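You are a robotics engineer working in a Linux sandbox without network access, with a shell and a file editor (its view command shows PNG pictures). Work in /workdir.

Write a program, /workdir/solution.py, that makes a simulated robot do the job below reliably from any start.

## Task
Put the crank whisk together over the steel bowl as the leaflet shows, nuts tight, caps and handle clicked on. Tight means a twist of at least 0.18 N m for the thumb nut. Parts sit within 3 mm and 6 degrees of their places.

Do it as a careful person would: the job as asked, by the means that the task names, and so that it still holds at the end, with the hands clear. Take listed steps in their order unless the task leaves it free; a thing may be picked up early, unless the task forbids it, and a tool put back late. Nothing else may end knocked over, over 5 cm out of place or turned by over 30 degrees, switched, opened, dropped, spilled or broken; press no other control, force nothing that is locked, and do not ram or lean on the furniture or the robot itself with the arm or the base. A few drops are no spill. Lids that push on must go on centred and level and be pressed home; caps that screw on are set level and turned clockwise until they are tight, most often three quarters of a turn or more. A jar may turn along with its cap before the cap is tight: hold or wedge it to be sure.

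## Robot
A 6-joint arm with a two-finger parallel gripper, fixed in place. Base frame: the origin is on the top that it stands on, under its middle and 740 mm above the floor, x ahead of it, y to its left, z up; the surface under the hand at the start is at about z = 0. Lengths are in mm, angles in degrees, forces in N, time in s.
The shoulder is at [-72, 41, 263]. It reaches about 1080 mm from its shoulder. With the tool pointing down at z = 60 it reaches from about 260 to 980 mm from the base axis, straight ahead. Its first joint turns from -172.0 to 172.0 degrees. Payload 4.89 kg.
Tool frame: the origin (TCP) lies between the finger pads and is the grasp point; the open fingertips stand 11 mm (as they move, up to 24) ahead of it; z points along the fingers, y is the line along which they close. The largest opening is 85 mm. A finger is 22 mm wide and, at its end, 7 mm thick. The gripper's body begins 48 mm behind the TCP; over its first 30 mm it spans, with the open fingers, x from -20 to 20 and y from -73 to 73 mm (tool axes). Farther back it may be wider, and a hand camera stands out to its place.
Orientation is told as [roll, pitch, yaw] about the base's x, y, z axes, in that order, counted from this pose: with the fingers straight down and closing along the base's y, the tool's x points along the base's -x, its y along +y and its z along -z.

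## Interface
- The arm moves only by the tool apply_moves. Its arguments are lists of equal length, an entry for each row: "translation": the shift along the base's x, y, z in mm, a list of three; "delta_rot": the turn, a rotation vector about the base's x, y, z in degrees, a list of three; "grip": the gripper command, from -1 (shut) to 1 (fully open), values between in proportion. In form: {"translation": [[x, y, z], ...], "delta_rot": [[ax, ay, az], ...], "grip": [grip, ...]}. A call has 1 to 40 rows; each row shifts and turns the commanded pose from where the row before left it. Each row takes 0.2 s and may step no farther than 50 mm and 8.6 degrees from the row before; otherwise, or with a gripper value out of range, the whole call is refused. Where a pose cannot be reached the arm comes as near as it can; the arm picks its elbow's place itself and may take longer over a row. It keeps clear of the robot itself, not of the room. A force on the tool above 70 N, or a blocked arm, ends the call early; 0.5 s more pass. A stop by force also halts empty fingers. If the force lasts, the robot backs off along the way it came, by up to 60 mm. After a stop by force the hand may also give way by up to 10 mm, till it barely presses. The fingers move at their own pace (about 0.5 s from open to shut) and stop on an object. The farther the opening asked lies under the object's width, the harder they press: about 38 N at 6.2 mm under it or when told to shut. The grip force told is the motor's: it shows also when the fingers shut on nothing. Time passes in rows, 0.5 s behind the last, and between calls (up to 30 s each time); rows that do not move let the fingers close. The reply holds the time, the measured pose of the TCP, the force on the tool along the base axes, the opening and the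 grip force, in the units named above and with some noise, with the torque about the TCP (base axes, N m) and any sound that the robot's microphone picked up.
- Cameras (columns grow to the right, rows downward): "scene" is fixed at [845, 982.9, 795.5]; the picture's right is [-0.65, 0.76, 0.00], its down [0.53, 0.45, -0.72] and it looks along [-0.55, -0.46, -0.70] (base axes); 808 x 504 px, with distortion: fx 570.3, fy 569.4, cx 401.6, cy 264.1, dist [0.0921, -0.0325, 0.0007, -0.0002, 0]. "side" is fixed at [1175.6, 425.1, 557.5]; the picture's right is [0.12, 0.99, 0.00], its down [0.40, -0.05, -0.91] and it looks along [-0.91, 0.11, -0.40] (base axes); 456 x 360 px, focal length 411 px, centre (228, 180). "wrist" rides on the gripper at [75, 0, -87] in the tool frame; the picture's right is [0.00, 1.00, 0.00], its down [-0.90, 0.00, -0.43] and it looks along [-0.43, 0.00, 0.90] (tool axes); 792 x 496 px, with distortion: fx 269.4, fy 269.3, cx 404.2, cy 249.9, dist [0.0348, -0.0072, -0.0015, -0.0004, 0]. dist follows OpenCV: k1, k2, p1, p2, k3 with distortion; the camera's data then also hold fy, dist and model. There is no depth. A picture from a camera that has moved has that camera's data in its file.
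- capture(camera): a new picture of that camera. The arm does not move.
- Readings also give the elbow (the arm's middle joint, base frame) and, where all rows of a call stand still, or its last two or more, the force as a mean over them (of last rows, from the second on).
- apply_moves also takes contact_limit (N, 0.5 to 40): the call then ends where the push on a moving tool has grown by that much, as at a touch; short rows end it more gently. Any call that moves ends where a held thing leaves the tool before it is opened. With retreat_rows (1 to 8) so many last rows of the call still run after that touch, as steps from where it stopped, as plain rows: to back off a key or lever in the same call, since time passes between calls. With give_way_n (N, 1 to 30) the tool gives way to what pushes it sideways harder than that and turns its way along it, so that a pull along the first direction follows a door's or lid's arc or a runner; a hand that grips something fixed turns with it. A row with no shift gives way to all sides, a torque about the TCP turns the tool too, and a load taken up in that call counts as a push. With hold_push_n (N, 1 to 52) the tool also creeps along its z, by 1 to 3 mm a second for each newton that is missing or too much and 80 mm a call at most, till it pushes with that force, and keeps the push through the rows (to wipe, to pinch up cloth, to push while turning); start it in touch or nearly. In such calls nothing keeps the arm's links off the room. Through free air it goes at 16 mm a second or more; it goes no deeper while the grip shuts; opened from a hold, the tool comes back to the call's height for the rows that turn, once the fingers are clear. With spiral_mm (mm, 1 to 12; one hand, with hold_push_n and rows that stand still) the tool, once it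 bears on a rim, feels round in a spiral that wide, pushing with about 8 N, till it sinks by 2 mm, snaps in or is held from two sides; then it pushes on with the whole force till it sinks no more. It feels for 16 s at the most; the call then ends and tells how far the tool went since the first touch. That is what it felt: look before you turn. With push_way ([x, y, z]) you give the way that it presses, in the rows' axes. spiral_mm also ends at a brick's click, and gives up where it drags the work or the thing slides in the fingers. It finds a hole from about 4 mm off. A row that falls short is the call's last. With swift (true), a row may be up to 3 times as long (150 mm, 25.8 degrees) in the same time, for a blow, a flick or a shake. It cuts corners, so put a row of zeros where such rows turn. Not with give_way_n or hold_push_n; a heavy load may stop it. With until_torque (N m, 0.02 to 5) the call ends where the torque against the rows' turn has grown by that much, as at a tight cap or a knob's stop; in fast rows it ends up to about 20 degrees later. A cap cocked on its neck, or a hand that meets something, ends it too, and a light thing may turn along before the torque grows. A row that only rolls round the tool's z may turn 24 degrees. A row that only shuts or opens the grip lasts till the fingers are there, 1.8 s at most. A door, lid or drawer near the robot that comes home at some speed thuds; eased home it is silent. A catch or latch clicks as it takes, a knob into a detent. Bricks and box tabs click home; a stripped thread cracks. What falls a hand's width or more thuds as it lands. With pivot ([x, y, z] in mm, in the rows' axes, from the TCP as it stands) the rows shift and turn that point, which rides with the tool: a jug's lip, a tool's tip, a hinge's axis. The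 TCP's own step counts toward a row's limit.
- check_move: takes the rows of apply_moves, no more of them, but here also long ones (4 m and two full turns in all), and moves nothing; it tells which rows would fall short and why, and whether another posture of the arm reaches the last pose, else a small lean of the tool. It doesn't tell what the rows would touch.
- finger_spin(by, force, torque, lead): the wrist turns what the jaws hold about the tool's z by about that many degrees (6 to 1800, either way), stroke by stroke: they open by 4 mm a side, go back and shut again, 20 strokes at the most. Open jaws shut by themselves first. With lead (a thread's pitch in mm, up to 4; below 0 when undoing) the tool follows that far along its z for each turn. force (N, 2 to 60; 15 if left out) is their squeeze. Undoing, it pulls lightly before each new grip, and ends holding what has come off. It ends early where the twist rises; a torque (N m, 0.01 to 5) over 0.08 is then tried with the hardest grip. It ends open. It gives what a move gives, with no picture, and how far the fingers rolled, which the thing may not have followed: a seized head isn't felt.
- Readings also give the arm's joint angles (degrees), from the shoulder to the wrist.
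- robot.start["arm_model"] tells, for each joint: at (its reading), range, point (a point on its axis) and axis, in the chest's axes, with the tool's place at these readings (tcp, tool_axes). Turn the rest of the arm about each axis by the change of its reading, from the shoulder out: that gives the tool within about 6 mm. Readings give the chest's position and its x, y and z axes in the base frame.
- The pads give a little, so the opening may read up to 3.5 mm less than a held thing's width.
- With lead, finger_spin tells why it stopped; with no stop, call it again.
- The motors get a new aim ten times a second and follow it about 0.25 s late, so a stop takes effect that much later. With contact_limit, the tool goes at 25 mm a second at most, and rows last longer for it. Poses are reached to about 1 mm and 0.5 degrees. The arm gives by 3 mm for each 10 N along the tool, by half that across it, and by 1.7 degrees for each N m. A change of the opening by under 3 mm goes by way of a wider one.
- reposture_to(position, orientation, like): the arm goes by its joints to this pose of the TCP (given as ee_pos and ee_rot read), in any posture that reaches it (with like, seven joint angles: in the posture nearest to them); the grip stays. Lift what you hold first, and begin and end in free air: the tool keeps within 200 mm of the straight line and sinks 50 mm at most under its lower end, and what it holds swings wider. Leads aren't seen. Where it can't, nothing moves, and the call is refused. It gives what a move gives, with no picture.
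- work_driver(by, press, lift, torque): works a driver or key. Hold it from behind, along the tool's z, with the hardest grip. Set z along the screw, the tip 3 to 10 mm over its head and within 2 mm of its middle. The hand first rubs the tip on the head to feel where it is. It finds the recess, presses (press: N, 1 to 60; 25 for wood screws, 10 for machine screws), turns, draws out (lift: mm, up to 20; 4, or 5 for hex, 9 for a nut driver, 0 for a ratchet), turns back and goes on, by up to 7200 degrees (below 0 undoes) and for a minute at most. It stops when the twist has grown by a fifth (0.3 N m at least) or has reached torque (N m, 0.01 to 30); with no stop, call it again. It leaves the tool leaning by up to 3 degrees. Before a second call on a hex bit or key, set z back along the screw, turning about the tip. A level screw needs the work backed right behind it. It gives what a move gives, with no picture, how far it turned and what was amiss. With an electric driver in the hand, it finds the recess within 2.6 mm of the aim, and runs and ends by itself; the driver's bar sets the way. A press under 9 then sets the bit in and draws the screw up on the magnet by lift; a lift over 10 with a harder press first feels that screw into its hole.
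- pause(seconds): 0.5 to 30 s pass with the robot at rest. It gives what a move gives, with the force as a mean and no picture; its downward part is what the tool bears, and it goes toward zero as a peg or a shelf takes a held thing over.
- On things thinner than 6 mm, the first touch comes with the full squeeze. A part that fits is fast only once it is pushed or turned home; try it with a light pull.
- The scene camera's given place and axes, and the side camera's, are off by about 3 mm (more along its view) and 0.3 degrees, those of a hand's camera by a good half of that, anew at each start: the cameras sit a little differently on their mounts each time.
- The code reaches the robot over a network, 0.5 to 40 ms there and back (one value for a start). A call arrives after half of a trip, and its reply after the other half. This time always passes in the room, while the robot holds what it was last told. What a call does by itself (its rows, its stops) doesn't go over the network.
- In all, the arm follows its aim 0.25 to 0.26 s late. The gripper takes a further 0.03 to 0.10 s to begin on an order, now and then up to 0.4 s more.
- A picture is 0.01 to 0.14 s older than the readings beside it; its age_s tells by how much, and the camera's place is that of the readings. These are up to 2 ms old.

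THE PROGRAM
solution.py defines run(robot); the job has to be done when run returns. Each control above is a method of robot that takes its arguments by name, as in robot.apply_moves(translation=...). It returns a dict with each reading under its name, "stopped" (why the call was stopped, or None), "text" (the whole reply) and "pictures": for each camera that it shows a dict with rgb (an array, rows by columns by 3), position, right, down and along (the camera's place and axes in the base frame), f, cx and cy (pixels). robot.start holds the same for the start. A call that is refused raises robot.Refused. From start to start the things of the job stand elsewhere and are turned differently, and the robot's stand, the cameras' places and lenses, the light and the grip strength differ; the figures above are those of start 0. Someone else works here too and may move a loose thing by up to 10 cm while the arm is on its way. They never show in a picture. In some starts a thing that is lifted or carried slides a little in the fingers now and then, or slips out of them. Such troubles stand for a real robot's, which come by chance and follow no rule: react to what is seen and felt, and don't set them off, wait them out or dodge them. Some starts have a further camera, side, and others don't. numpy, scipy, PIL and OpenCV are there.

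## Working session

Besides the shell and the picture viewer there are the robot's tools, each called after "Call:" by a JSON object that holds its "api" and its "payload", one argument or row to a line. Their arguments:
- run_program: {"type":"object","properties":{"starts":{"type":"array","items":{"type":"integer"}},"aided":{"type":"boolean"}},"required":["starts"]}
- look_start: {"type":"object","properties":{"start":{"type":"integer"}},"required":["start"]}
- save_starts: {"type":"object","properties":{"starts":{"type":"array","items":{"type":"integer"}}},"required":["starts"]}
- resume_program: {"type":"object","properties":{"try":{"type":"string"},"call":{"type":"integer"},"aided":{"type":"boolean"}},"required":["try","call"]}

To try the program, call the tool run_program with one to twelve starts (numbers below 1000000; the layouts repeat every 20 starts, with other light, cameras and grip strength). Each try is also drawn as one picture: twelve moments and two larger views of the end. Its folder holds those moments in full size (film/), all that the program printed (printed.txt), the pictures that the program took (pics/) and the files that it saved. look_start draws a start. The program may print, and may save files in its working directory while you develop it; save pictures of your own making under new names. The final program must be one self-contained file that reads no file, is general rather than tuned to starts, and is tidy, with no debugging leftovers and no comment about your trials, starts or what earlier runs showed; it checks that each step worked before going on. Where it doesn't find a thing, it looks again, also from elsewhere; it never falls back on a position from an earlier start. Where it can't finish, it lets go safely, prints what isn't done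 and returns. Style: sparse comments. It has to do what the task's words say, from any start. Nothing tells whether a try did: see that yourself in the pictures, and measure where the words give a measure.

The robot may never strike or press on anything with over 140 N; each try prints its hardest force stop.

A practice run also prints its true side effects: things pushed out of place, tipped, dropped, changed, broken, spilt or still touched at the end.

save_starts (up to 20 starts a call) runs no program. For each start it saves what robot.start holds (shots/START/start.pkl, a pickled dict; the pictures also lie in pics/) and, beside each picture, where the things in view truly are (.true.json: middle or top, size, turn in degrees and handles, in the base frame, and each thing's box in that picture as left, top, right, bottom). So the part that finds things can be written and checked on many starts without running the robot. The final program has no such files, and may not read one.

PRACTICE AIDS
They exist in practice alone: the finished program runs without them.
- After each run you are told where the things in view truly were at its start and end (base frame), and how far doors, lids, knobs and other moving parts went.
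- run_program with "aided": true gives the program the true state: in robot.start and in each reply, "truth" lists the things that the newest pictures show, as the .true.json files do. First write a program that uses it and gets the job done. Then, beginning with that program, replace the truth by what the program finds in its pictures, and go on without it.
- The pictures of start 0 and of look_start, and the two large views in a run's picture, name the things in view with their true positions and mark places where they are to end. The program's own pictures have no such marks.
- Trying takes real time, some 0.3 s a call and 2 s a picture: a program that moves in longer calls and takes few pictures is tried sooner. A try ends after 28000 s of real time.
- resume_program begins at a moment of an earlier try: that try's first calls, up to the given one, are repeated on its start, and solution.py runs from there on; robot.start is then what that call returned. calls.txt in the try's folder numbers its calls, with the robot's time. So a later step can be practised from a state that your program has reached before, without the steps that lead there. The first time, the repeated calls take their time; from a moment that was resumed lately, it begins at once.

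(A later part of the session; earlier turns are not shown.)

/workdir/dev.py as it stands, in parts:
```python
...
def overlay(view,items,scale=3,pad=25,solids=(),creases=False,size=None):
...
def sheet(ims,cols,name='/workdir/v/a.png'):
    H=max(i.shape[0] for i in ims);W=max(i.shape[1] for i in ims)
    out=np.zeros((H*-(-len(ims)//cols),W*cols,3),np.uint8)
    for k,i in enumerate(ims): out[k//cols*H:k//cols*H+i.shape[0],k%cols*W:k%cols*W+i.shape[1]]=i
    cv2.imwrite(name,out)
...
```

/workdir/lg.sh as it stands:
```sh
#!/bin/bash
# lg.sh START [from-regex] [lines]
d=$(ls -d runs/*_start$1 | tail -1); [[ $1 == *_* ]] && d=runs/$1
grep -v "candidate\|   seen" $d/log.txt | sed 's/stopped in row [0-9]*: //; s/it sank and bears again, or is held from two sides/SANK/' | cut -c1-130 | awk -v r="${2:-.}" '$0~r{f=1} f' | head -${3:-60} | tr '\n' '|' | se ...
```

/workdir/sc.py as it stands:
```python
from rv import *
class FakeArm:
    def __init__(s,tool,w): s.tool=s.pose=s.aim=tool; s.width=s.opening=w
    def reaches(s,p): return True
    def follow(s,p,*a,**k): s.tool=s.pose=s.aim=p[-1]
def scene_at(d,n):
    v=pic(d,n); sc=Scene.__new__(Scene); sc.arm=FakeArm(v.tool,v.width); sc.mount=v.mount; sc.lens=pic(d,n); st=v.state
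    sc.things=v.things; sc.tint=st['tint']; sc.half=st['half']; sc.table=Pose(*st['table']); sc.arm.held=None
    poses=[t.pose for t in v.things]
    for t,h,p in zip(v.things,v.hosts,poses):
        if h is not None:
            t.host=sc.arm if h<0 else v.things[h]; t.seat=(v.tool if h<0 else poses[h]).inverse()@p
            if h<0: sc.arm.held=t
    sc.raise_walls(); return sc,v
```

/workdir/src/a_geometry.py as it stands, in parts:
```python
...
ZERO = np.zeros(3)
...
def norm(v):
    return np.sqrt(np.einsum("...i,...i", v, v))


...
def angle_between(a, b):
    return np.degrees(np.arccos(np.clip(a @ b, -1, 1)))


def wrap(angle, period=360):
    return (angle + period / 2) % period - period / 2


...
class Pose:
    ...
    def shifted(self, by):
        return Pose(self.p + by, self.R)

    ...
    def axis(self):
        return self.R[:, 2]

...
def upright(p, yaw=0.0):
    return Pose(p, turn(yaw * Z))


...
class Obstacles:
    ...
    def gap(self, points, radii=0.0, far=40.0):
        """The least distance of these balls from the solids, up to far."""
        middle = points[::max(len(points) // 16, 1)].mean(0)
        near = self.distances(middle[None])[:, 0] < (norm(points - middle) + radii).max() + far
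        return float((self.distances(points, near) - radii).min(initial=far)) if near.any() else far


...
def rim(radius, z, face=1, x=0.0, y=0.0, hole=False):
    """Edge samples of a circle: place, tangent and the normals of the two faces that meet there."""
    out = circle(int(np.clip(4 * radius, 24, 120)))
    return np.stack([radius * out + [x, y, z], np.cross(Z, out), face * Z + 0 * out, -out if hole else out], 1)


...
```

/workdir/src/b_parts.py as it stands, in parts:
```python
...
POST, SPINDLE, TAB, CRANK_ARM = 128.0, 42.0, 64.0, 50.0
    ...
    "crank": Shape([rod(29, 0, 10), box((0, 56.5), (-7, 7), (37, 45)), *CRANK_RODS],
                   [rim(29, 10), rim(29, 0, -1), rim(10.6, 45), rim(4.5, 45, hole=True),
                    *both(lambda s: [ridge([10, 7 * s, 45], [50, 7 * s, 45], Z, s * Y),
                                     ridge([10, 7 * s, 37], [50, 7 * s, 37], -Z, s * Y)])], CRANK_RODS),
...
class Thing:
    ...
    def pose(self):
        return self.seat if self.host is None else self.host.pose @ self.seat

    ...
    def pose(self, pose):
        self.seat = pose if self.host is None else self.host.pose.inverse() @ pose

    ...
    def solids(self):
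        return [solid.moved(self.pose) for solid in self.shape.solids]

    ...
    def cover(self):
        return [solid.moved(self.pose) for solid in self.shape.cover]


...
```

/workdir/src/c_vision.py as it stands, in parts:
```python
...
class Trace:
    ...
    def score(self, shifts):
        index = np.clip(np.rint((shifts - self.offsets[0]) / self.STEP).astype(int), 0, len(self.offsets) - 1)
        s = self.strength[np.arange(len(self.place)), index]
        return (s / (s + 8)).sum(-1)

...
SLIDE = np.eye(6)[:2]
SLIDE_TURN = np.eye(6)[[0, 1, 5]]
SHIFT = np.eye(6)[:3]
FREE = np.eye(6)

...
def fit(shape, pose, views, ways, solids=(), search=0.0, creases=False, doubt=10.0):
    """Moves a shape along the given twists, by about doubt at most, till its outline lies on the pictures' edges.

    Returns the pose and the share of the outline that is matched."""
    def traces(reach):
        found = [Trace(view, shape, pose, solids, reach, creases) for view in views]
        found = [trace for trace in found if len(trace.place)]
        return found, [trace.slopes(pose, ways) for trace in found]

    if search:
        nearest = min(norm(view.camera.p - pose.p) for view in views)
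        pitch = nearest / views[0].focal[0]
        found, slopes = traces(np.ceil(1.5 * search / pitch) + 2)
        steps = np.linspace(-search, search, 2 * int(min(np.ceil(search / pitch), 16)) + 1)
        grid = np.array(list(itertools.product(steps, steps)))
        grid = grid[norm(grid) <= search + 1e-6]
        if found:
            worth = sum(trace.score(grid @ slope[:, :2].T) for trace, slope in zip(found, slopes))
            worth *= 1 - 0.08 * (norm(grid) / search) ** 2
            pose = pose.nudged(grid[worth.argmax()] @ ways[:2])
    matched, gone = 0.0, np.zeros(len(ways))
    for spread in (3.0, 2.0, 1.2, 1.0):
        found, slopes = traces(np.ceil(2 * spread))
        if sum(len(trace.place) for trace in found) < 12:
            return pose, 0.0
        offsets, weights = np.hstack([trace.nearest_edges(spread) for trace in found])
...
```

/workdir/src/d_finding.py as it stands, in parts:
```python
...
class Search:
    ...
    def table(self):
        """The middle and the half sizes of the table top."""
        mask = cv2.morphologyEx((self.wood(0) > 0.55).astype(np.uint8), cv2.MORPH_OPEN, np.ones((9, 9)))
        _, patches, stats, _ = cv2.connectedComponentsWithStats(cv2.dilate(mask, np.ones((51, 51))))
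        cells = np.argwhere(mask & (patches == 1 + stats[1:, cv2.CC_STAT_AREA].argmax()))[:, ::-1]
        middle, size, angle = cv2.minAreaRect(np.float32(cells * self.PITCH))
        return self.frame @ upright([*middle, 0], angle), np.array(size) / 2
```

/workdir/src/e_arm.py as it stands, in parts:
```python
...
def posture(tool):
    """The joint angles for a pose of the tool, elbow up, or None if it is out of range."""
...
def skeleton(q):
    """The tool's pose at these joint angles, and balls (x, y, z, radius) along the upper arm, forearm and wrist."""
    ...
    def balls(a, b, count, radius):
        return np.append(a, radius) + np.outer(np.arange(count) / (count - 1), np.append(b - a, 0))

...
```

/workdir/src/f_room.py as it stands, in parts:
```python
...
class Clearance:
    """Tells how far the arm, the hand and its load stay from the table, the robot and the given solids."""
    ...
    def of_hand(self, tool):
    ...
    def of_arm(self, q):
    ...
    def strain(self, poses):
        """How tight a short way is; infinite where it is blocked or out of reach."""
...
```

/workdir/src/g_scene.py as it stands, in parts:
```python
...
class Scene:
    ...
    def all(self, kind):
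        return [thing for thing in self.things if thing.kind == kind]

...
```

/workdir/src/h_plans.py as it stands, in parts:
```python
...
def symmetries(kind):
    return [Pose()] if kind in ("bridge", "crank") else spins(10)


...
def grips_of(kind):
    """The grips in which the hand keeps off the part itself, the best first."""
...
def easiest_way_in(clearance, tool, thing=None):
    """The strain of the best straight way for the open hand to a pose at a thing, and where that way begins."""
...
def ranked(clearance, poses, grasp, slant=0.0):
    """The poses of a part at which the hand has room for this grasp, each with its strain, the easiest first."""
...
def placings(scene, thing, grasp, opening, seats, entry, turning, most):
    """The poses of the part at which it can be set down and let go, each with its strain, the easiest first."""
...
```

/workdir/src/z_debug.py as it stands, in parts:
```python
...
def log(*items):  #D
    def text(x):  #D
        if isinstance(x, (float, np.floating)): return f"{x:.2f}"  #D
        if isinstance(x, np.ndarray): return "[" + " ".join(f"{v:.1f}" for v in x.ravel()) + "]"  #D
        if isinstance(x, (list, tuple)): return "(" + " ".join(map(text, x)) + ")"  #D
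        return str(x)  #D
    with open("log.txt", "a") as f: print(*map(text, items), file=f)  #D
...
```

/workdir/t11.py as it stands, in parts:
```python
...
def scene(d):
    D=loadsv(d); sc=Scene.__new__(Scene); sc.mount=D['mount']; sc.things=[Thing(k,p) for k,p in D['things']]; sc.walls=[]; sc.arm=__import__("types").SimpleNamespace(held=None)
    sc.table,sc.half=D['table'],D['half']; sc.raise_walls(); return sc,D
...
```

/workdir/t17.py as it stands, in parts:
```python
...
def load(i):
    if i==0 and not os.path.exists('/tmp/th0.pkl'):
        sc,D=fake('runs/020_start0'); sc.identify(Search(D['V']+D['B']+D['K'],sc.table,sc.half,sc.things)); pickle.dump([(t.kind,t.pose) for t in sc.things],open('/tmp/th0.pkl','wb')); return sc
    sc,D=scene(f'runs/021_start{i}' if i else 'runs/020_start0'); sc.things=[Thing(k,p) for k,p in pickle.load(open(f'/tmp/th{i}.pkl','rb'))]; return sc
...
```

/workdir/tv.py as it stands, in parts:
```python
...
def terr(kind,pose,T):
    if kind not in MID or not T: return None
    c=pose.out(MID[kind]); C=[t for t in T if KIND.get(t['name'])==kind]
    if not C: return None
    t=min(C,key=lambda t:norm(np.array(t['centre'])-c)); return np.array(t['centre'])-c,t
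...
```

```bash
cd /workdir && ./lg.sh 14 "== nut 0 [0-9]{3}" 75 | cut -c1-1500; grep -h "check\|== " runs/023_start{3,5,8,9,12}/log.txt | awk '/==/{k=$2} /check/{print k,$0}' | sed 's/ *check//' | sort -s -k1,1 | tr '\n' '|' | cut -c1-4000
```

```text
== nut 0 395.10 86.84|plan nut 0 46 2.55 ([0 0 70.0])|pic 49|confirm [703.1 148.2 0] [0.4 0.2 0] 1 0.74|width 30 28|pic 50|held [-0.2 0 0] 0.68|pic 51|in hand [-1.1 0 1.2] [0 -1.0 0]|pic 52|in hand [0.3 0 -0.3] [0 0.9 0]|host [17.7 1.0 0] 0 -1|at [1.3 0.3 6.5] [-0.2 3.2 3.0]|spun 178 45.40|spun 174.90 45.40|! call 189 the twist at the wrist rose to the torque asked for|spun 174.50 42.40|pic 53|check [0 0 0.3] 0.62 1
== nut 0 587.40 91.16|plan nut 8 46 2.33 ([0 0 70.0])|pic 54|confirm [697.5 210.8 0] [-0.1 0.4 0] 1 0.62|width 30.30 28|pic 55|held [-0.1 0 0] 0.62|pic 56|in hand [0 0 0] [0 0.2 0]|pic 57|in hand [-0.3 0 0.8] [0 1.3 0]|pic 58|confirm [540.7 -164.1 0] [-0.3 0 0] 1 0.69|plan nut 0 46 1.01 ([0 0 70.0])|pic 59|confirm [540.8 -164.3 0] [0.1 -0.2 0] 1 0.67|width 30.20 28|pic 60|held [0.2 0 0] 0.80|pic 61|in hand [-0.2 -0.1 0.3] [0 0.6 0]|pic 62|in hand [-0.3 0 0.4] [0 0.3 0]|pic 63|confirm [540.3 -164.7 0] [-0.3 -0.3 0] 1 0.71|plan nut 0 46 1.01 ([0 0 70.0])|pic 64|confirm [540.1 -164.6 0] [-0.2 0.1 0] 1 0.70|width 30 28|pic 65|held [0.8 0 0] 0.79|pic 66|in hand [-0.2 0 0.3] [0 0.7 0]|pic 67|in hand [-0.3 0 0.3] [0 0.2 0]|pic 68|confirm [539.9 -164.0 0] [-0.2 -0.3 0] 1 0.71|plan nut 0 46 1.01 ([0 0 70.0])|pic 69|confirm [539.9 -164.1 0] [0.1 0 0] 1 0.69|width 29.50 28|pic 70|held [0.2 0 0] 0.74|pic 71|in hand [0 0 0.1] [0 1.1 0]|pic 72|in hand [-0.1 0 0.2] [0 0.4 0]|pic 73|confirm [540.2 -163.3 0] [0.2 0.3 0] 1 0.66|plan nut 0 46 1.01 ([0 0 70.0])|pic 74|confirm [540.1 -163.7 0] [-0.1 -0.4 0] 1 0.71|width 29.50 28|pic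 75|held [0.1 0 0] 0.82|! call 278 the held thing left the tool|
blue [0.2 0.1 0.9] 0.86 1.00|blue [0.2 -0.0 3.2] 0.92 1.00|blue [0.1 -0.3 2.8] 0.89 1.00|blue [0.2 -0.0 2.1] 0.86 1.00|blue [-0.3 0.1 1.6] 0.90 1.00|bowl [-0.4 -0.7 0.8] 0.37 1.00|bowl [0.8 0.7 0.9] 0.42 1.00|bowl [0.9 -1.2 1.6] 0.35 1.00|bowl [-3.2 -3.6 -1.4] 0.56 1.00|bowl [0.8 1.2 -1.7] 0.68 1.00|bridge [0.3 -0.3 0.2] 0.85 1.00|bridge [0.1 0.3 -0.1] 0.91 1.00|bridge [0.2 -0.0 0.2] 0.82 1.00|bridge [0.0 0.3 0.5] 0.91 0.97|bridge [0.0 0.0 0.5] 0.84 0.97|cap [0.2 0.3 1.4] 0.79 1.00|cap [0.7 0.7 1.4] 0.88 1.00|cap [0.8 0.2 1.3] 0.85 1.00|cap [0.5 0.0 3.1] 0.91 1.00|cap [-0.0 0.1 0.8] 0.71 1.00|cap [-0.1 0.3 0.8] 0.69 1.00|cap [0.8 0.4 2.2] 0.79 1.00|cap [-0.9 -0.5 -0.3] 0.83 1.00|cap [0.0 0.0 -1.2] 0.84 1.00|cap [-0.2 -0.1 0.4] 0.84 1.00|crank [-0.1 -0.1 -0.3] 0.56 0.96|crank [-0.2 0.1 -1.9] 0.59 0.88|crank [-0.0 -0.3 -1.0] 0.48 0.96|crank [-0.2 0.0 -1.4] 0.39 0.92|crank [-0.0 0.0 -1.1] 0.43 0.92|funnel [-0.1 0.2 0.3] 0.87 0.93|funnel [0.1 0.1 -0.6] 0.67 0.93|funnel [0.8 -0.2 -2.8] 0.68 0.95|funnel [-0.0 -0.2 -1.2] 0.62 0.89|funnel [-0.0 -0.1 0.1] 0.76 0.89|gear [-0.2 -0.3 -1.1] 0.58 1.00|gear [0.3 0.1 -0.3] 0.55 0.93|gear [1.0 -0.1 -1.1] 0.54 1.00|gear [0.1 -0.0 -0.6] 0.53 1.00|gear [0.1 -0.5 0.7] 0.52 1.00|gear [0.1 -0.5 -3.8] 0.46 1.00|gear [0.4 0.1 2.5] 0.57 0.93|gear [0.2 0.0 -2.6] 0.53 1.00|gear [-0.5 0.2 0.0] 0.56 1.00|gear [0.3 0.2 1.9] 0.55 0.93|handle [0.2 0.2 1.7] 0.61 1.00|handle [0.4 0.3 3.0] 0.58 1.00|handle [-0.2 0.5 1.2] 0.56 0.95|handle [-0.3 -0.6 2.5] 0.52 0.89|handle [-0.1 -0.6 -1.4] 0.55 0.90|nut [-0.0 -0.2 -0.1] 0.67 1.00|nut [0.0 -0.0 -0.2] 0.67 1.00|nut [-0.4 -0.7 -1.9] 0.73 1.00|nut [0.1 0.2 -3.2] 0.67 1.00|nut [0.1 -0.1 -0.8] 0.69 1.00|nut [0.2 -0.1 -3.0] 0.80 1.00|nut [-0.6 -0.8 -0.5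] 0.58 1.00|nut [-0.1 -0.8 -4.0] 0.69 1.00|nut [-0.2 -0.5 -2.6] 0.72 1.00|nut [-1.1 0.9 -2.3] 0.71 1.00|ring [0.1 0.1 1.8] 0.89 1.00|ring [-0.1 -0.1 -1.1] 0.52 1.00|ring [0.0 0.5 1.3] 0.95 1.00|ring [0.6 0.5 0.9] 0.83 1.00|ring [0.9 -1.4 2.1] 0.78 1.00|spacer [-0.1 -0.2 2.3] 0.78 1.00|spacer [-0.2 -0.3 1.0] 0.67 1.00|spacer [-0.5 -0.0 1.5] 0.85 1.00|spacer [0.3 0.1 2.3] 0.76 1.00|spacer [0.1 -0.4 -0.8] 0.78 1.00|spacer [0.0 -0.0 -0.4] 0.75 0.93|spacer [-0.3 0.2 -1.5] 0.75 1.00|spacer [0.2 0.1 -1.0] 0.81 1.00|spacer [0.0 0.0 0.1] 0.85 1.00|spacer [-0.2 0.1 0.4] 0.79 1.00|whisk [0.3 -0.1 1.8] 0.64 1.00|whisk [0.1 0.2 -0.9] 0.59 1.00|whisk [-0.0 0.5 -1.3] 0.65 -1.00|whisk [0.1 0.2 -2.4] 0.57 -1.00|whisk [0.8 -0.0 0.6] 0.69 -1.00|whisk [0.1 -0.6 0.3] 0.63 1.00|whisk [-0.1 0.4 0.7] 0.64 -1.00|whisk [0.1 0.3 -1.5] 0.68 -1.00|whisk [-0.3 0.7 -1.4] 0.52 -1.00|whisk [-0.7 -0.3 -0.4] 0.60 -1.00|
```

```bash
cd /workdir && cat > t24.py <<'E'
from sc import *
import time
sc,v=scene_at('runs/023_start14',58); stand=sc.all('stand')[0]; nut=[t for t in sc.all('nut') if t.host is None][0]
goal=stand.pose@Pose([POST,0,145]); print(goal.p, stand.pose.yaw, [ (t.kind,t.pose.p.round()) for t in sc.things if t.kind in('leaflet','rack')])
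g=[g for g in grips_of('nut') if g.cost<1][0]
C=Clearance(sc.solids(nut),38)
for yaw in range(0,360,15):
    T=goal@upright(ZERO,yaw)@g.tool; q=posture(T)
    print(yaw, None if q is None else (q.round(), round(C.of_hand(T),1), round(C.of_arm(q),1)))
t=time.process_time()
for i in range(200): C.of_hand(T)
print((time.process_time()-t)/200); t=time.process_time(); q=posture(goal@upright(ZERO,90)@g.tool)
for i in range(200): C.of_arm(q)
print((time.process_time()-t)/200); t=time.process_time()
for i in range(200): posture(T)
print((time.process_time()-t)/200, len(C.fingers),len(C.hand),len(sc.solids()))
E
python3 t24.py; grep -m3 -B1 "rose to the" runs/023_start14/replies.txt | cut -c1-900; grep -h "rose to the" runs/023_start*/replies.txt | grep -o "joint angles: [^]]*\|rolled[^|]*" | tr '\n' ' '
```

```text
[311.92 124.42 145.  ] -179.99942201756323 [('rack', array([756., 298.,   0.])), ('leaflet', array([476., 401.,   0.]))]
0 None
15 (array([ -2., -23., 150., 128.,  90., 163.]), 4.4, 32.0)
30 (array([ -2., -23., 150., 128.,  90., 148.]), 4.4, 32.0)
45 (array([ -2., -23., 150., 128.,  90., 133.]), 4.4, 32.0)
60 (array([ -2., -23., 150., 128.,  90., 118.]), 4.4, 32.0)
75 (array([ -2., -23., 150., 128.,  90., 103.]), 4.4, 32.0)
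90 (array([ -2., -23., 150., 128.,  90.,  88.]), 4.4, 32.0)
105 (array([ -2., -23., 150., 128.,  90.,  73.]), 4.4, 32.0)
120 (array([ -2., -23., 150., 128.,  90.,  58.]), 4.4, 32.0)
135 (array([ -2., -23., 150., 128.,  90.,  43.]), 4.4, 32.0)
150 (array([ -2., -23., 150., 128.,  90.,  28.]), 4.4, 32.0)
165 (array([ -2., -23., 150., 128.,  90.,  13.]), 4.4, 32.0)
180 (array([ -2., -23., 150., 128.,  90.,  -2.]), 4.4, 32.0)
195 (array([ -2., -23., 150., 128.,  90., -17.]), 4.4, 32.0)
210 (array([ -2., -23., 150., 128.,  90., -32.]), 4.4, 32.0)
225 (array([ -2., -23., 150., 128.,  90., -47.]), 4.4, 32.0)
240 (array([ -2., -23., 150., 128.,  90., -62.]), 4.4, 32.0)
255 (array([ -2., -23., 150., 128.,  90., -77.]), 4.4, 32.0)
270 (array([ -2., -23., 150., 128.,  90., -92.]), 4.4, 32.0)
285 (array([  -2.,  -23.,  150.,  128.,   90., -107.]), 4.4, 32.0)
300 (array([  -2.,  -23.,  150.,  128.,   90., -122.]), 4.4, 32.0)
315 (array([  -2.,  -23.,  150.,  128.,   90., -137.]), 4.4, 32.0)
330 (array([  -2.,  -23.,  150.,  128.,   90., -152.]), 4.4, 32.0)
345 (array([  -2.,  -23.,  150.,  128.,   90., -167.]), 4.4, 32.0)
0.0008078724650000002
0.0015776666150000007
0.00023053540999999899 276 744 57
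188 time_s: 551.8 | ee_pos: [567.7, 124.4, 174.9] | ee_rot: [-0.7, 0.0, -150.2] | force: [-1.1, 0.2, -0.3] | mean force: [0.12, -0.17, -0.05] | ft_torque: [0.0, 0.02, 0.01] | grip_width: 45.4 | gripper_force: 0.1 | joint angles: [-1.4, 14.9, 0.0, 115.8, 130.4, 89.4, 148.8] | elbow: [169.8, 4.4, 672.1] | chest position: [0.2, 0.0, 263.1] | chest axes: [[1.0, 0.0, 0.0], [0.0, 1.0, 0.0], [0.0, 0.0, 1.0]] | fingers rolled: 900.0 | strokes: 6
189 time_s: 585.3 | ee_pos: [567.7, 124.2, 174.5] | ee_rot: [0.6, 0.1, 36.4] | force: [0.0, -0.1, -0.1] | mean force: [0.23, -0.07, -0.19] | ft_torque: [0.0, -0.03, 0.0] | grip_width: 42.4 | gripper_force: 0.0 | joint angles: [-1.3, 15.0, 0.0, 115.8, 130.3, 89.6, -37.7] | elbow: [169.8, 4.4, 672.1] | chest position: [0.2, 0.0, 263.1] | chest axes: [[1.0, 0.0, 0.0], [0.0, 1.0, 0.0], [0.0, 0.0, 1.0]] | fingers rolled: 223.0 | strokes: 4 | stopped: the twist at the wrist rose to the torque asked for
joint angles: [18.9, 16.8, 0.0, 113.6, 130.3, 89.6, -24.0 rolled: 223.0  joint angles: [32.2, -10.3, 0.0, 143.3, 133.5, 89.7, -25.2 rolled: 55.0  joint angles: [-31.6, -36.6, 0.0, 155.1, 119.0, 90.5, -13.2 rolled: 56.0  joint angles: [23.4, -4.5, 0.0, 138.7, 134.8, 89.3, -25.2 rolled: 53.0  joint angles: [-1.3, 15.0, 0.0, 115.8, 130.3, 89.6, -37.7 rolled: 223.0  joint angles: [-33.4, 15.6, 0.0, 115.4, 131.6, 90.4, -21.2 rolled: 223.0  joint angles: [-22.9, -14.5, 0.0, 146.0, 132.3, 90.2, -37.1 rolled: 222.0  joint angles: [-32.2, 14.5, 0.0, 117.4, 132.7, 90.3, -22.8 rolled: 248.0  joint angles: [-17.1, -12.1, 0.0, 144.6, 132.3, 90.6, -23.9 rolled: 55.0  joint angles: [-62.1, 6.0, 0.0, 127.5, 133.2, 89.7, -30.2 rolled: 45.0  joint angles: [-29.6, -1.2, 0.0, 135.3, 133.3, 90.2, -9.3 rolled: 55.0  joint angles: [15.2, 19.8, 0.0, 109.4, 128.9, 89.8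, -26.7 rolled: 55.0  joint angles: [28.0, -5.5, 0.0, 138.8, 132.1, 89.4, -24.6 rolled: 222.0  joint angles: [6.6, -10.4, 0.0, 143.2, 132.4, 89.7, 45.7 rolled: 64.0  joint angles: [-43.6, -19.1, 0.0, 148.9, 130.2, 89.8, -34.4 rolled: 45.0  
```

```bash
cd /workdir && ./lg.sh 4 "== crank" 40 | cut -c1-1400; grep -h "measure" runs/023_start*/log.txt | sort -s -k2,2 | cut -c11- | tr '\n' '|'
```

```text
== crank 0 1192.40 128.65|plan crank 0 39.50 2.21 ([0 0 70.0])|pic 107|confirm [631.9 -376.5 0] [1.2 0.4 0] 0.52 0.50|width 21.90 21.50|pic 108|held [-0.4 0 0] 0.47|pic 109|in hand [-0.1 -0.1 0] [0.1 -0.1 -0.2]|pic 110|in hand [-2.0 -0.1 1.1] [0.2 -0.3 -0.1]|host [-0.1 0.4 0] 0.79 -1|at [0.6 0.4 56.1] [-1.6 1.1 8.1]|at [0.9 0.3 56.0] [-1.4 0 8.6]|! call 408 SANK|felt [2.4 -1.4 0] [-0.2 -0.5 1.6]|pic 111|check [0.5 0.4 -0.2] 0.39 0.92|pic 112|pic 113|pic 114|measure crank [0.4 0.6 0] [0 0 -1.5] 0.35 3
== handle 0 1265 133.14|plan handle 0 40.50 2.11 ([0 0 70.0])|pic 115|confirm [886.1 -150.9 0] [-0.3 -0.2 0] 1 0.61|width 24.70 22.50|pic 116|held [-0.7 0 0] 0.27|pic 117|in hand [-0.8 0 1.0] [0 -0.9 0]|pic 118|in hand [-0.8 -0.1 0.6] [0 -1.5 0]|host [-0.4 -0.2 0] 0.35 -1|at [0.2 -0.7 16.7] [0.7 0.3 7.8]|at [0.2 -0.7 16.7] [1.3 -0.8 7.6]|felt [1.2 -1.0 14.7] [0.6 1.7 6.8]|at [0.9 -1.7 14.4] [-0.1 -0.3 5.4]|! call 429 SANK|felt [-2.9 -1.2 3.7] [-0.4 0.1 1.2]|
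bowl [-0.5 -0.0 0.0] [0.0 0.0 0.0] 0.72 3|bowl [0.3 2.0 0.0] [0.0 0.0 0.0] 0.70 3|bowl [-1.8 -0.5 0.0] [0.0 0.0 0.0] 0.71 3|bowl [0.5 -0.3 0.0] [0.0 0.0 0.0] 0.61 3|bowl [0.8 -1.6 0.0] [0.0 0.0 0.0] 0.61 3|bowl [-0.6 0.3 0.0] [0.0 0.0 0.0] 0.66 3|bowl [0.7 -0.1 0.0] [0.0 0.0 0.0] 0.59 3|bowl [3.2 -0.3 0.0] [0.0 0.0 0.0] 0.71 3|bowl [-2.5 -0.0 0.0] [0.0 0.0 0.0] 0.70 3|bridge [0.3 -0.8 0.0] [0.0 0.0 -0.3] 0.87 3|bridge [-1.4 -0.1 0.0] [0.0 0.0 -0.2] 0.91 3|bridge [-0.1 -0.5 0.0] [0.0 0.0 0.2] 0.87 3|bridge [0.1 -0.5 0.0] [0.0 0.0 0.3] 0.86 3|bridge [-0.8 0.5 0.0] [0.0 0.0 0.3] 0.90 3|bridge [-0.5 -1.0 0.0] [0.0 0.0 0.4] 0.83 3|bridge [-1.5 0.3 0.0] [0.0 0.0 -0.2] 0.92 3|crank [-0.0 -0.0 0.0] [0.0 0.0 -0.3] 0.48 3|crank [-0.1 0.6 0.0] [0.0 0.0 -0.3] 0.46 3|crank [-0.3 0.8 0.0] [0.0 0.0 0.4] 0.41 3|crank [0.3 -0.3 0.0] [0.0 0.0 1.2] 0.42 3|crank [0.4 0.6 0.0] [0.0 0.0 -1.5] 0.35 3|crank [0.1 0.8 0.0] [0.0 0.0 -0.1] 0.43 3|crank [0.5 -1.0 0.0] [0.0 0.0 2.6] 0.44 3|crank [-0.3 0.4 0.0] [0.0 0.0 -0.4] 0.37 3|crank [1.1 -0.1 0.0] [0.0 0.0 1.4] 0.42 3|crank [0.2 1.1 0.0] [0.0 0.0 -3.9] 0.42 3|crank [0.2 -1.7 0.0] [0.0 0.0 0.3] 0.41 3|e arm stopped on its way (stopped in row 1: the force on the tool passed its limit at 72 N (the readings are from after the stop); the commanded pose is now the measured one)|e arm stopped on its way (stopped in row 2: the force on the tool passed its limit at 70 N (the readings are from after the stop); the commanded pose is now the measured one)|e arm stopped on its way (stopped in row 1: the force on the tool passed its limit at 70 N (the readings are from after the stop); the commanded pose is now the measured one)|whisk [0.5 0.5 0.0] [0.0 0.0 0.0] 0.58 3|whisk [-0.4 0.3 0.0] [0.0 0.0 0.0] 0.69 3|whisk [0.0 0.6 0.0] [0.0 0.0 0.0] 0.68 3|whisk [-0.1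 -0.3 0.0] [0.0 0.0 0.0] 0.68 3|whisk [-0.1 -0.8 0.0] [0.0 0.0 0.0] 0.59 3|whisk [-0.6 0.5 0.0] [0.0 0.0 0.0] 0.65 3|whisk [0.5 -0.4 0.0] [0.0 0.0 0.0] 0.58 3|whisk [0.2 0.4 0.0] [0.0 0.0 0.0] 0.60 3|whisk [-0.4 0.2 0.0] [0.0 0.0 0.0] 0.67 3|whisk [0.5 0.3 0.0] [0.0 0.0 0.0] 0.73 3|whisk [0.6 -0.7 0.0] [0.0 0.0 0.0] 0.60 3|whisk [0.3 -0.5 0.0] [0.0 0.0 0.0] 0.68 3|whisk [-0.7 0.1 0.0] [0.0 0.0 0.0] 0.63 3|whisk [0.8 -0.0 0.0] [0.0 0.0 0.0] 0.63 3|
```

```bash
cd /workdir && cat > t24.py <<'E'
from sc import *
import time
sc,v=scene_at('runs/023_start14',58); stand=sc.all('stand')[0]; nut=[t for t in sc.all('nut') if t.host is None][0]
goal=stand.pose@Pose([POST,0,145]); 
g=[g for g in grips_of('nut') if g.cost<1][0]
print([(round(angle_between(g.tool.axis,-Z)),g.cost,g.tool.axis[2]) for g in grips_of('nut')[:4]])
print(placings(sc,nut,g.tool,38,[goal],13,90,2))
C=Clearance(sc.solids(nut),38)
for s,pose in ranked(C,[goal@s for s in symmetries('nut')],g.tool,3)[:4]:
    tool=pose@g.tool
    print(s,posture(tool).round(),C.strain([tool.shifted(r*Z) for r in (53,16,8)]),C.strain([pose @ upright(ZERO, angle) @ g.tool for angle in np.linspace(-90,90, 7)]),easiest_way_in(C,tool))
    print([ (C.of_hand(pose @ upright(ZERO, angle) @ g.tool), posture(pose @ upright(ZERO, angle) @ g.tool)[5]) for angle in np.linspace(-90,90, 7)])
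E
python3 t24.py; python3 rv.py 4 3 2.2 280,130,520,330 112 113 114 117 118 119
```

```text
[(0, 0.0, np.float64(-1.0)), (8, 0.6666666666666666, np.float64(-0.9902680687415704)), (8, 0.7999999999999999, np.float64(-0.9902680687415704)), (15, 1.25, np.float64(-0.9659258262890683))]
[]
2.5076683738097247 [ -2. -23. 150. 128.  90.  -2.] 2.938834142478781 2.5003340140009844 (inf, array([-0., -0., 65.]))
[(4.4355010986328125, np.float64(87.799692057378)), (4.4355010986328125, np.float64(57.799692057378)), (4.4355010986328125, np.float64(27.799692057377992)), (4.4355010986328125, np.float64(-2.2003079426220036)), (4.4355010986328125, np.float64(-32.20030794262201)), (4.4355010986328125, np.float64(-62.200307942622)), (4.4355010986328125, np.float64(-92.200307942622))]
2.526332987525578 [ -2. -23. 150. 128.  90.   8.] 2.938834116717525 2.5003340140009844 (inf, array([-0., -0., 65.]))
[(4.4355010986328125, np.float64(97.79969205737798)), (4.4355010986328125, np.float64(67.79969205737798)), (4.4355010986328125, np.float64(37.79969205737799)), (4.4355010986328125, np.float64(7.799692057377987)), (4.4355010986328125, np.float64(-22.200307942622015)), (4.4355010986328125, np.float64(-52.20030794262201)), (4.4355010986328125, np.float64(-82.20030794262202))]
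2.5410017071430584 [ -2. -23. 150. 128.  90. -12.] 2.938834142478781 2.5003340140009844 (inf, array([-0., -0., 65.]))
[(4.4355010986328125, np.float64(77.79969205737798)), (4.4355010986328125, np.float64(47.79969205737799)), (4.4355010986328125, np.float64(17.79969205737798)), (4.4355010986328125, np.float64(-12.20030794262202)), (4.4355010986328125, np.float64(-42.20030794262202)), (4.4355010986328125, np.float64(-72.20030794262202)), (4.4355010986328125, np.float64(-102.20030794262202))]
2.5596663208589114 [ -2. -23. 150. 128.  90.  18.] 2.9388342712851454 2.5003340140009844 (inf, array([-0., -0., 65.]))
[(4.4355010986328125, np.float64(107.799692057378)), (4.4355010986328125, np.float64(77.799692057378)), (4.4355010986328125, np.float64(47.799692057378)), (4.4355010986328125, np.float64(17.799692057378003)), (4.4355010986328125, np.float64(-12.200307942622002)), (4.4355010986328125, np.float64(-42.200307942622004)), (4.4355010986328125, np.float64(-72.20030794262202))]
```

View /workdir/v/a.png

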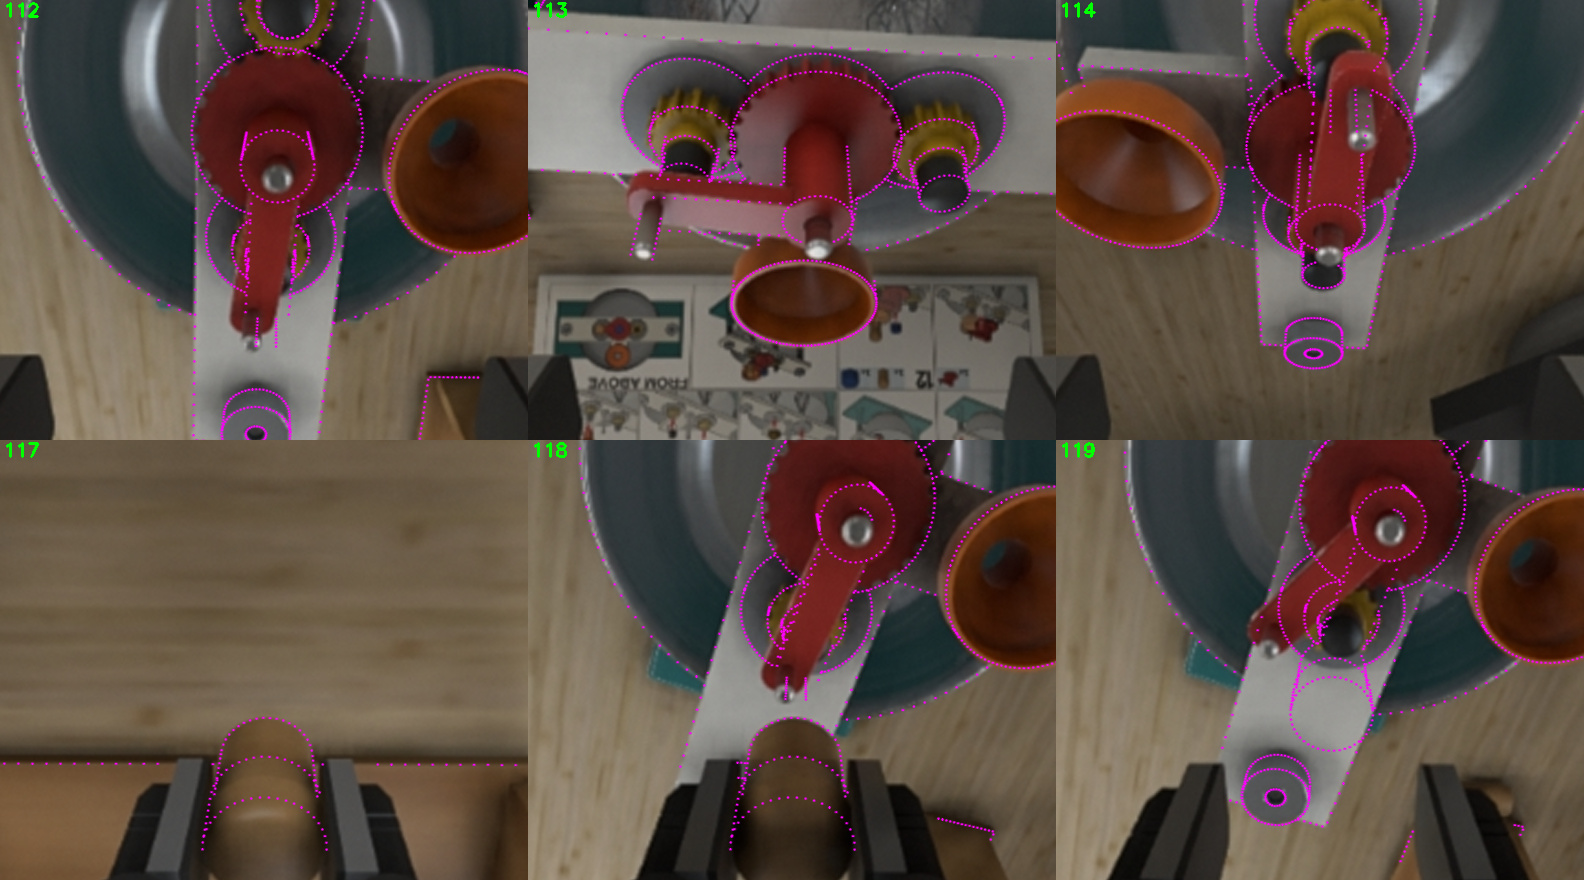

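```bash
cd /workdir && cat >> t24.py <<'E'
for h in (0,6,20,39,53,60,65):
    T=tool.shifted(h*Z); q=posture(T); tl,upper,fore,wrist=skeleton(q); balls=np.vstack([upper[2:],fore,wrist])
    print(h,q.round(),C.of_hand(T),C.of_arm(q),C.POST.gap(balls[3:,:3],balls[3:,3]),C.obstacles.gap(balls[:,:3],balls[:,3]))
print([ (w.pose.p.round(),w.half) for w in sc.walls], sc.table.p, sc.half, sc.table.yaw)
E
python3 t24.py | tail -8
```

```text
0 [ -2. -23. 150. 128.  90.  18.] 4.4355010986328125 32.0 40.0 40.0
6 [ -2. -23. 150. 126.  90.  18.] 10.435501098632812 32.0 40.0 40.0
20 [ -2. -26. 148. 123.  90.  18.] 18.48438835144043 26.11773681640625 40.0 34.11773681640625
39 [ -2. -28. 146. 118.  90.  18.] 33.83088302612305 10.370468139648438 40.0 18.370468139648438
53 [ -2. -29. 144. 115.  90.  18.] 36.0 0.8495597839355469 40.0 8.796478271484375
60 [ -2. -30. 143. 113.  90.  18.] 36.0 0.3225879669189453 40.0 4.5807037353515625
65 [ -2. -30. 143. 112.  90.  18.] 36.0 -0.02691650390625 40.0 1.78466796875
[(array([445., 744., 700.]), array([ 165., 1500.,  800.])), (array([-375.,  187.,  700.]), array([1500.,  165.,  800.]))] [439.51 178.29   0.  ] [430.78 679.1 ] 89.41537475585938
```

```bash
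cd /workdir && ls shots | head -30 | tr '\n' ' '; ls shots/14 shots/14/pics; python3 - <<'E'
import cv2,glob,numpy as np
ims=[cv2.imread(sorted(glob.glob(f'shots/{i}/pics/*scene.png'))[0]) for i in (14,2,5,9)]
ims=[cv2.resize(i,(760,480)) for i in ims]
cv2.imwrite('v/a.png',np.vstack([np.hstack(ims[:2]),np.hstack(ims[2:])]))
E
python3 - <<'E'
import pickle,glob
for d in sorted(glob.glob('/workdir/runs/023*')):
    s=pickle.load(open(d+'/end.pkl','rb')); print(d[-8:],s['half'].round(),s['table'][0].round())
E
```

```text
0 1 10 11 12 13 14 15 16 17 18 19 2 3 4 5 6 7 8 9 shots/14:
pics
start.pkl

shots/14/pics:
000_scene.json
000_scene.png
000_scene.true.json
000_side.json
000_side.png
000_side.true.json
000_wrist.json
000_wrist.png
000_wrist.true.json
3_start0 [678. 439.] [ 41. 493.   0.]
3_start1 [436. 669.] [386. 317.   0.]
_start12 [679. 425.] [401. 269.   0.]
_start14 [431. 679.] [440. 178.   0.]
3_start2 [432. 676.] [503. -40.   0.]
3_start3 [442. 692.] [510. -68.   0.]
3_start4 [444. 678.] [501. -53.  -0.]
3_start5 [431. 671.] [ 505. -114.    0.]
3_start8 [668. 431.] [439. 327.   0.]
3_start9 [429. 679.] [431. 179.   0.]
```

View /workdir/v/a.png

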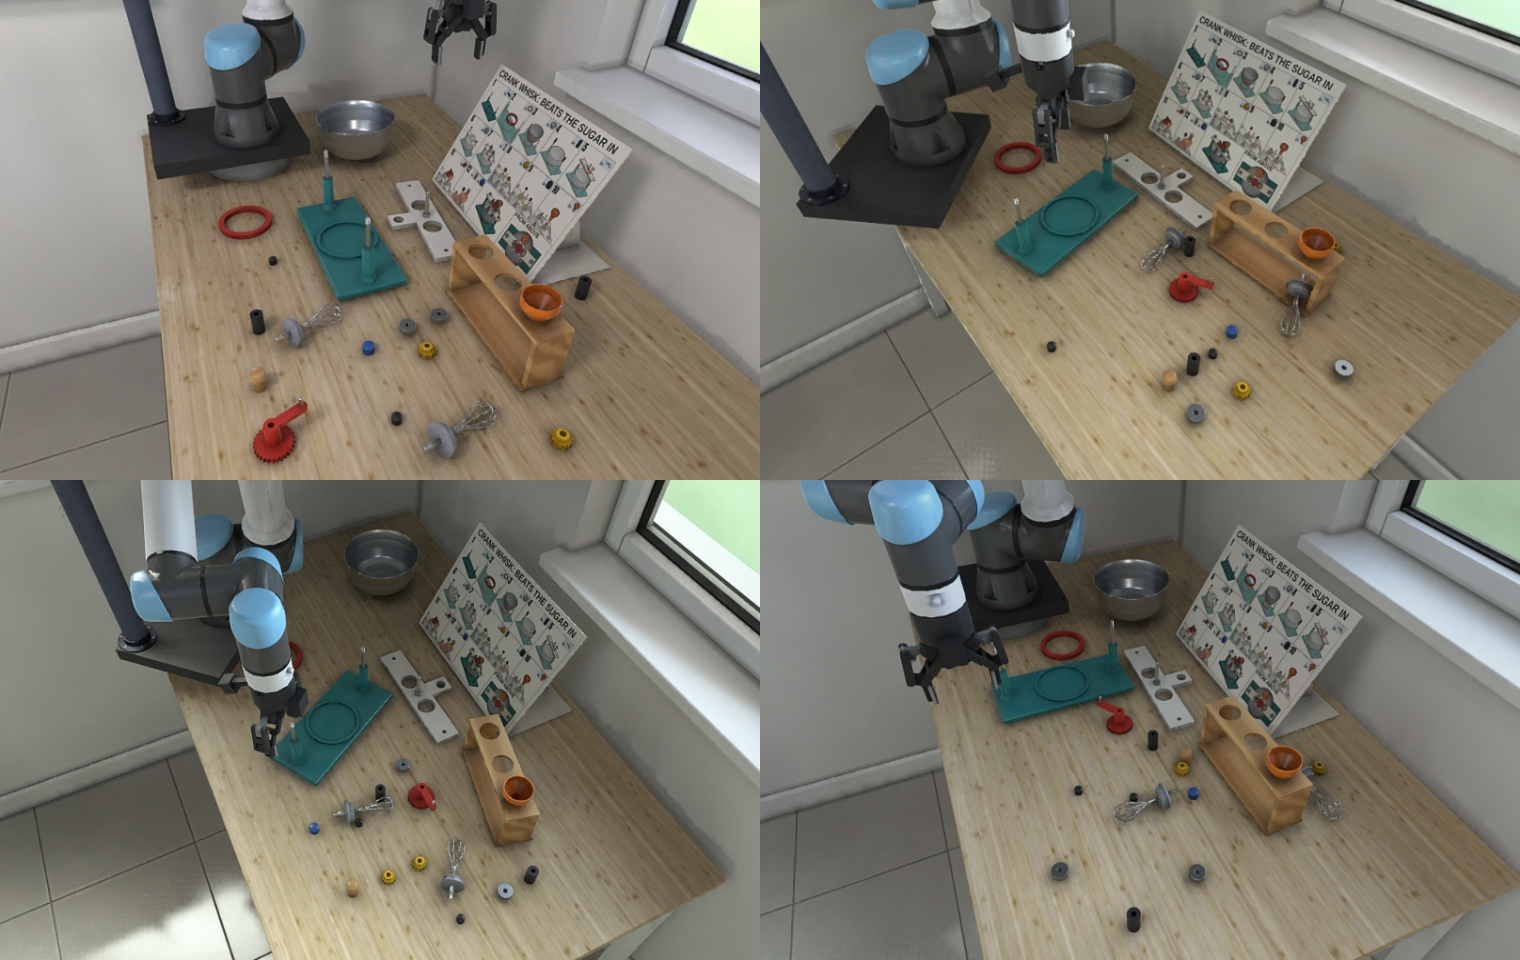

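```bash
cd /workdir && cp -r src src023 && python3 - <<'E'
import re
p='/workdir/src/c_vision.py'; s=open(p).read()
s=s.replace('''        grid = np.array(list(itertools.product(steps, steps)))
        grid = grid[norm(grid) <= search + 1e-6]
        if found:
            worth = sum(trace.score(grid @ slope[:, :2].T) for trace, slope in zip(found, slopes))''','''        grid = np.array(list(itertools.product(steps, repeat=len(ways[:2]))))
        grid = grid[norm(grid) <= search + 1e-6]
        if found:
            worth = sum(trace.score(grid @ slope[:, :2].T) for trace, slope in zip(found, slopes))''')
s=s.replace('''SLIDE_TURN = np.eye(6)[[0, 1, 5]]
''','''SLIDE_TURN = np.eye(6)[[0, 1, 5]]
TURN = np.eye(6)[[5]]
''')
s=s.replace('''    Returns the pose and the share of the outline that is matched."""''','''    The first two twists are searched over a wider range. Returns the pose and the share of the outline that is matched."""''')
open(p,'w').write(s)
p='/workdir/src/b_parts.py'; s=open(p).read()
s=s.replace('''[rim(29, 10), rim(29, 0, -1), rim(10.6, 45), rim(4.5, 45, hole=True),
''','''[rim(29, 10), rim(29, 0, -1), rim(10.6, 45), rim(4.5, 45, hole=True), rim(2.8, 62.5, x=CRANK_ARM),
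                    rim(6.8, 45, x=CRANK_ARM), rim(6.8, 37, -1, x=CRANK_ARM),
''')
open(p,'w').write(s)
E
cat > t25.py <<'E'
from tv import *
import re
def pics_before(d,pat,k):
    out=[];seen=[]
    for l in open(d+'/log.txt'):
        m=re.match(r'\s*pic (\d+)',l)
        if m: seen.append(int(m[1]))
        elif re.search(pat,l): out.append(seen[-k:])
    return out
if __name__=='__main__':
  ims=[]
  for d in sorted(glob.glob('runs/023*')):
    for ns in pics_before(d,'measure crank',3):
        sc,v=scene_at(d,ns[-1]); V=[pic(d,n) for n in ns]; c=sc.all('crank')[0]; br=sc.all('bridge')[0]; e,t=terr('crank',c.pose,v.truth)
        base=br.pose@Pose(16*Z); cov=sc.cover(c)
        R=[fit(c.shape,base@upright(ZERO,y),V,TURN,cov,10,True) for y in range(-180,180,15)]
        R.sort(key=lambda r:-r[1]); p=R[0][0]; other=[m for q,m in R if abs(wrap(q.yaw-p.yaw))>3][0]
        p2,m2=fit(c.shape,p,V,SLIDE_TURN,cov,0,True,2)
        tp=upright(np.array(t['centre']),t['yaw']).out([35.5,0,0])
        print(d[9:],'true yaw',round(wrap(t['yaw']-base.yaw),1),'err',round(wrap(p.yaw-t['yaw']),1),round(R[0][1],2),round(other,2),'|',round(wrap(p2.yaw-t['yaw']),1),round(m2,2),'pin',(p.out([50,0,0])-tp)[:2],(p2.out([50,0,0])-tp)[:2])
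        if d[-2:] in('t4','t3') and len(ims)<6: ims+=[overlay(w,[(c.shape,p2)],size=420,solids=cov,creases=True) for w in V]
  sheet(ims,3)
E
python3 t25.py
```

```text
start12 true yaw -0.4 err 0.0 0.46 0.32 | 0.1 0.47 pin [-0.46  0.  ] [-0.48 -0.12]
start12 true yaw -0.4 err -0.6 0.45 0.37 | -0.3 0.46 pin [0.02 0.08] [0.12 0.61]
start3 true yaw 0.6 err 0.4 0.37 0.29 | -0.0 0.42 pin [0.69 0.43] [0.12 0.95]
start3 true yaw 1.6 err 0.6 0.43 0.38 | 0.1 0.41 pin [-0.05  0.71] [-0.22  0.81]
start4 true yaw -5.6 err 0.9 0.34 0.27 | -0.1 0.38 pin [0.05 0.42] [-0.22  0.71]
start5 true yaw -0.0 err 0.1 0.39 0.31 | -0.0 0.43 pin [-0.28 -0.94] [-0.29 -0.27]
start5 true yaw 2.0 err 1.2 0.4 0.35 | 0.5 0.46 pin [ 1.15 -0.27] [ 1.2  -0.33]
start8 true yaw -0.8 err 0.9 0.34 0.31 | 0.5 0.38 pin [-0.04  0.3 ] [-0.6   0.28]
start8 true yaw 1.2 err 0.2 0.37 0.34 | -0.1 0.43 pin [-1.05  0.19] [-0.3   0.14]
start9 true yaw -3.7 err 0.4 0.33 0.23 | -0.2 0.42 pin [ 0.5  -0.53] [0.14 0.61]
start9 true yaw -2.7 err -0.2 0.41 0.3 | -0.7 0.42 pin [-0.76  0.49] [-0.88 -0.03]
```

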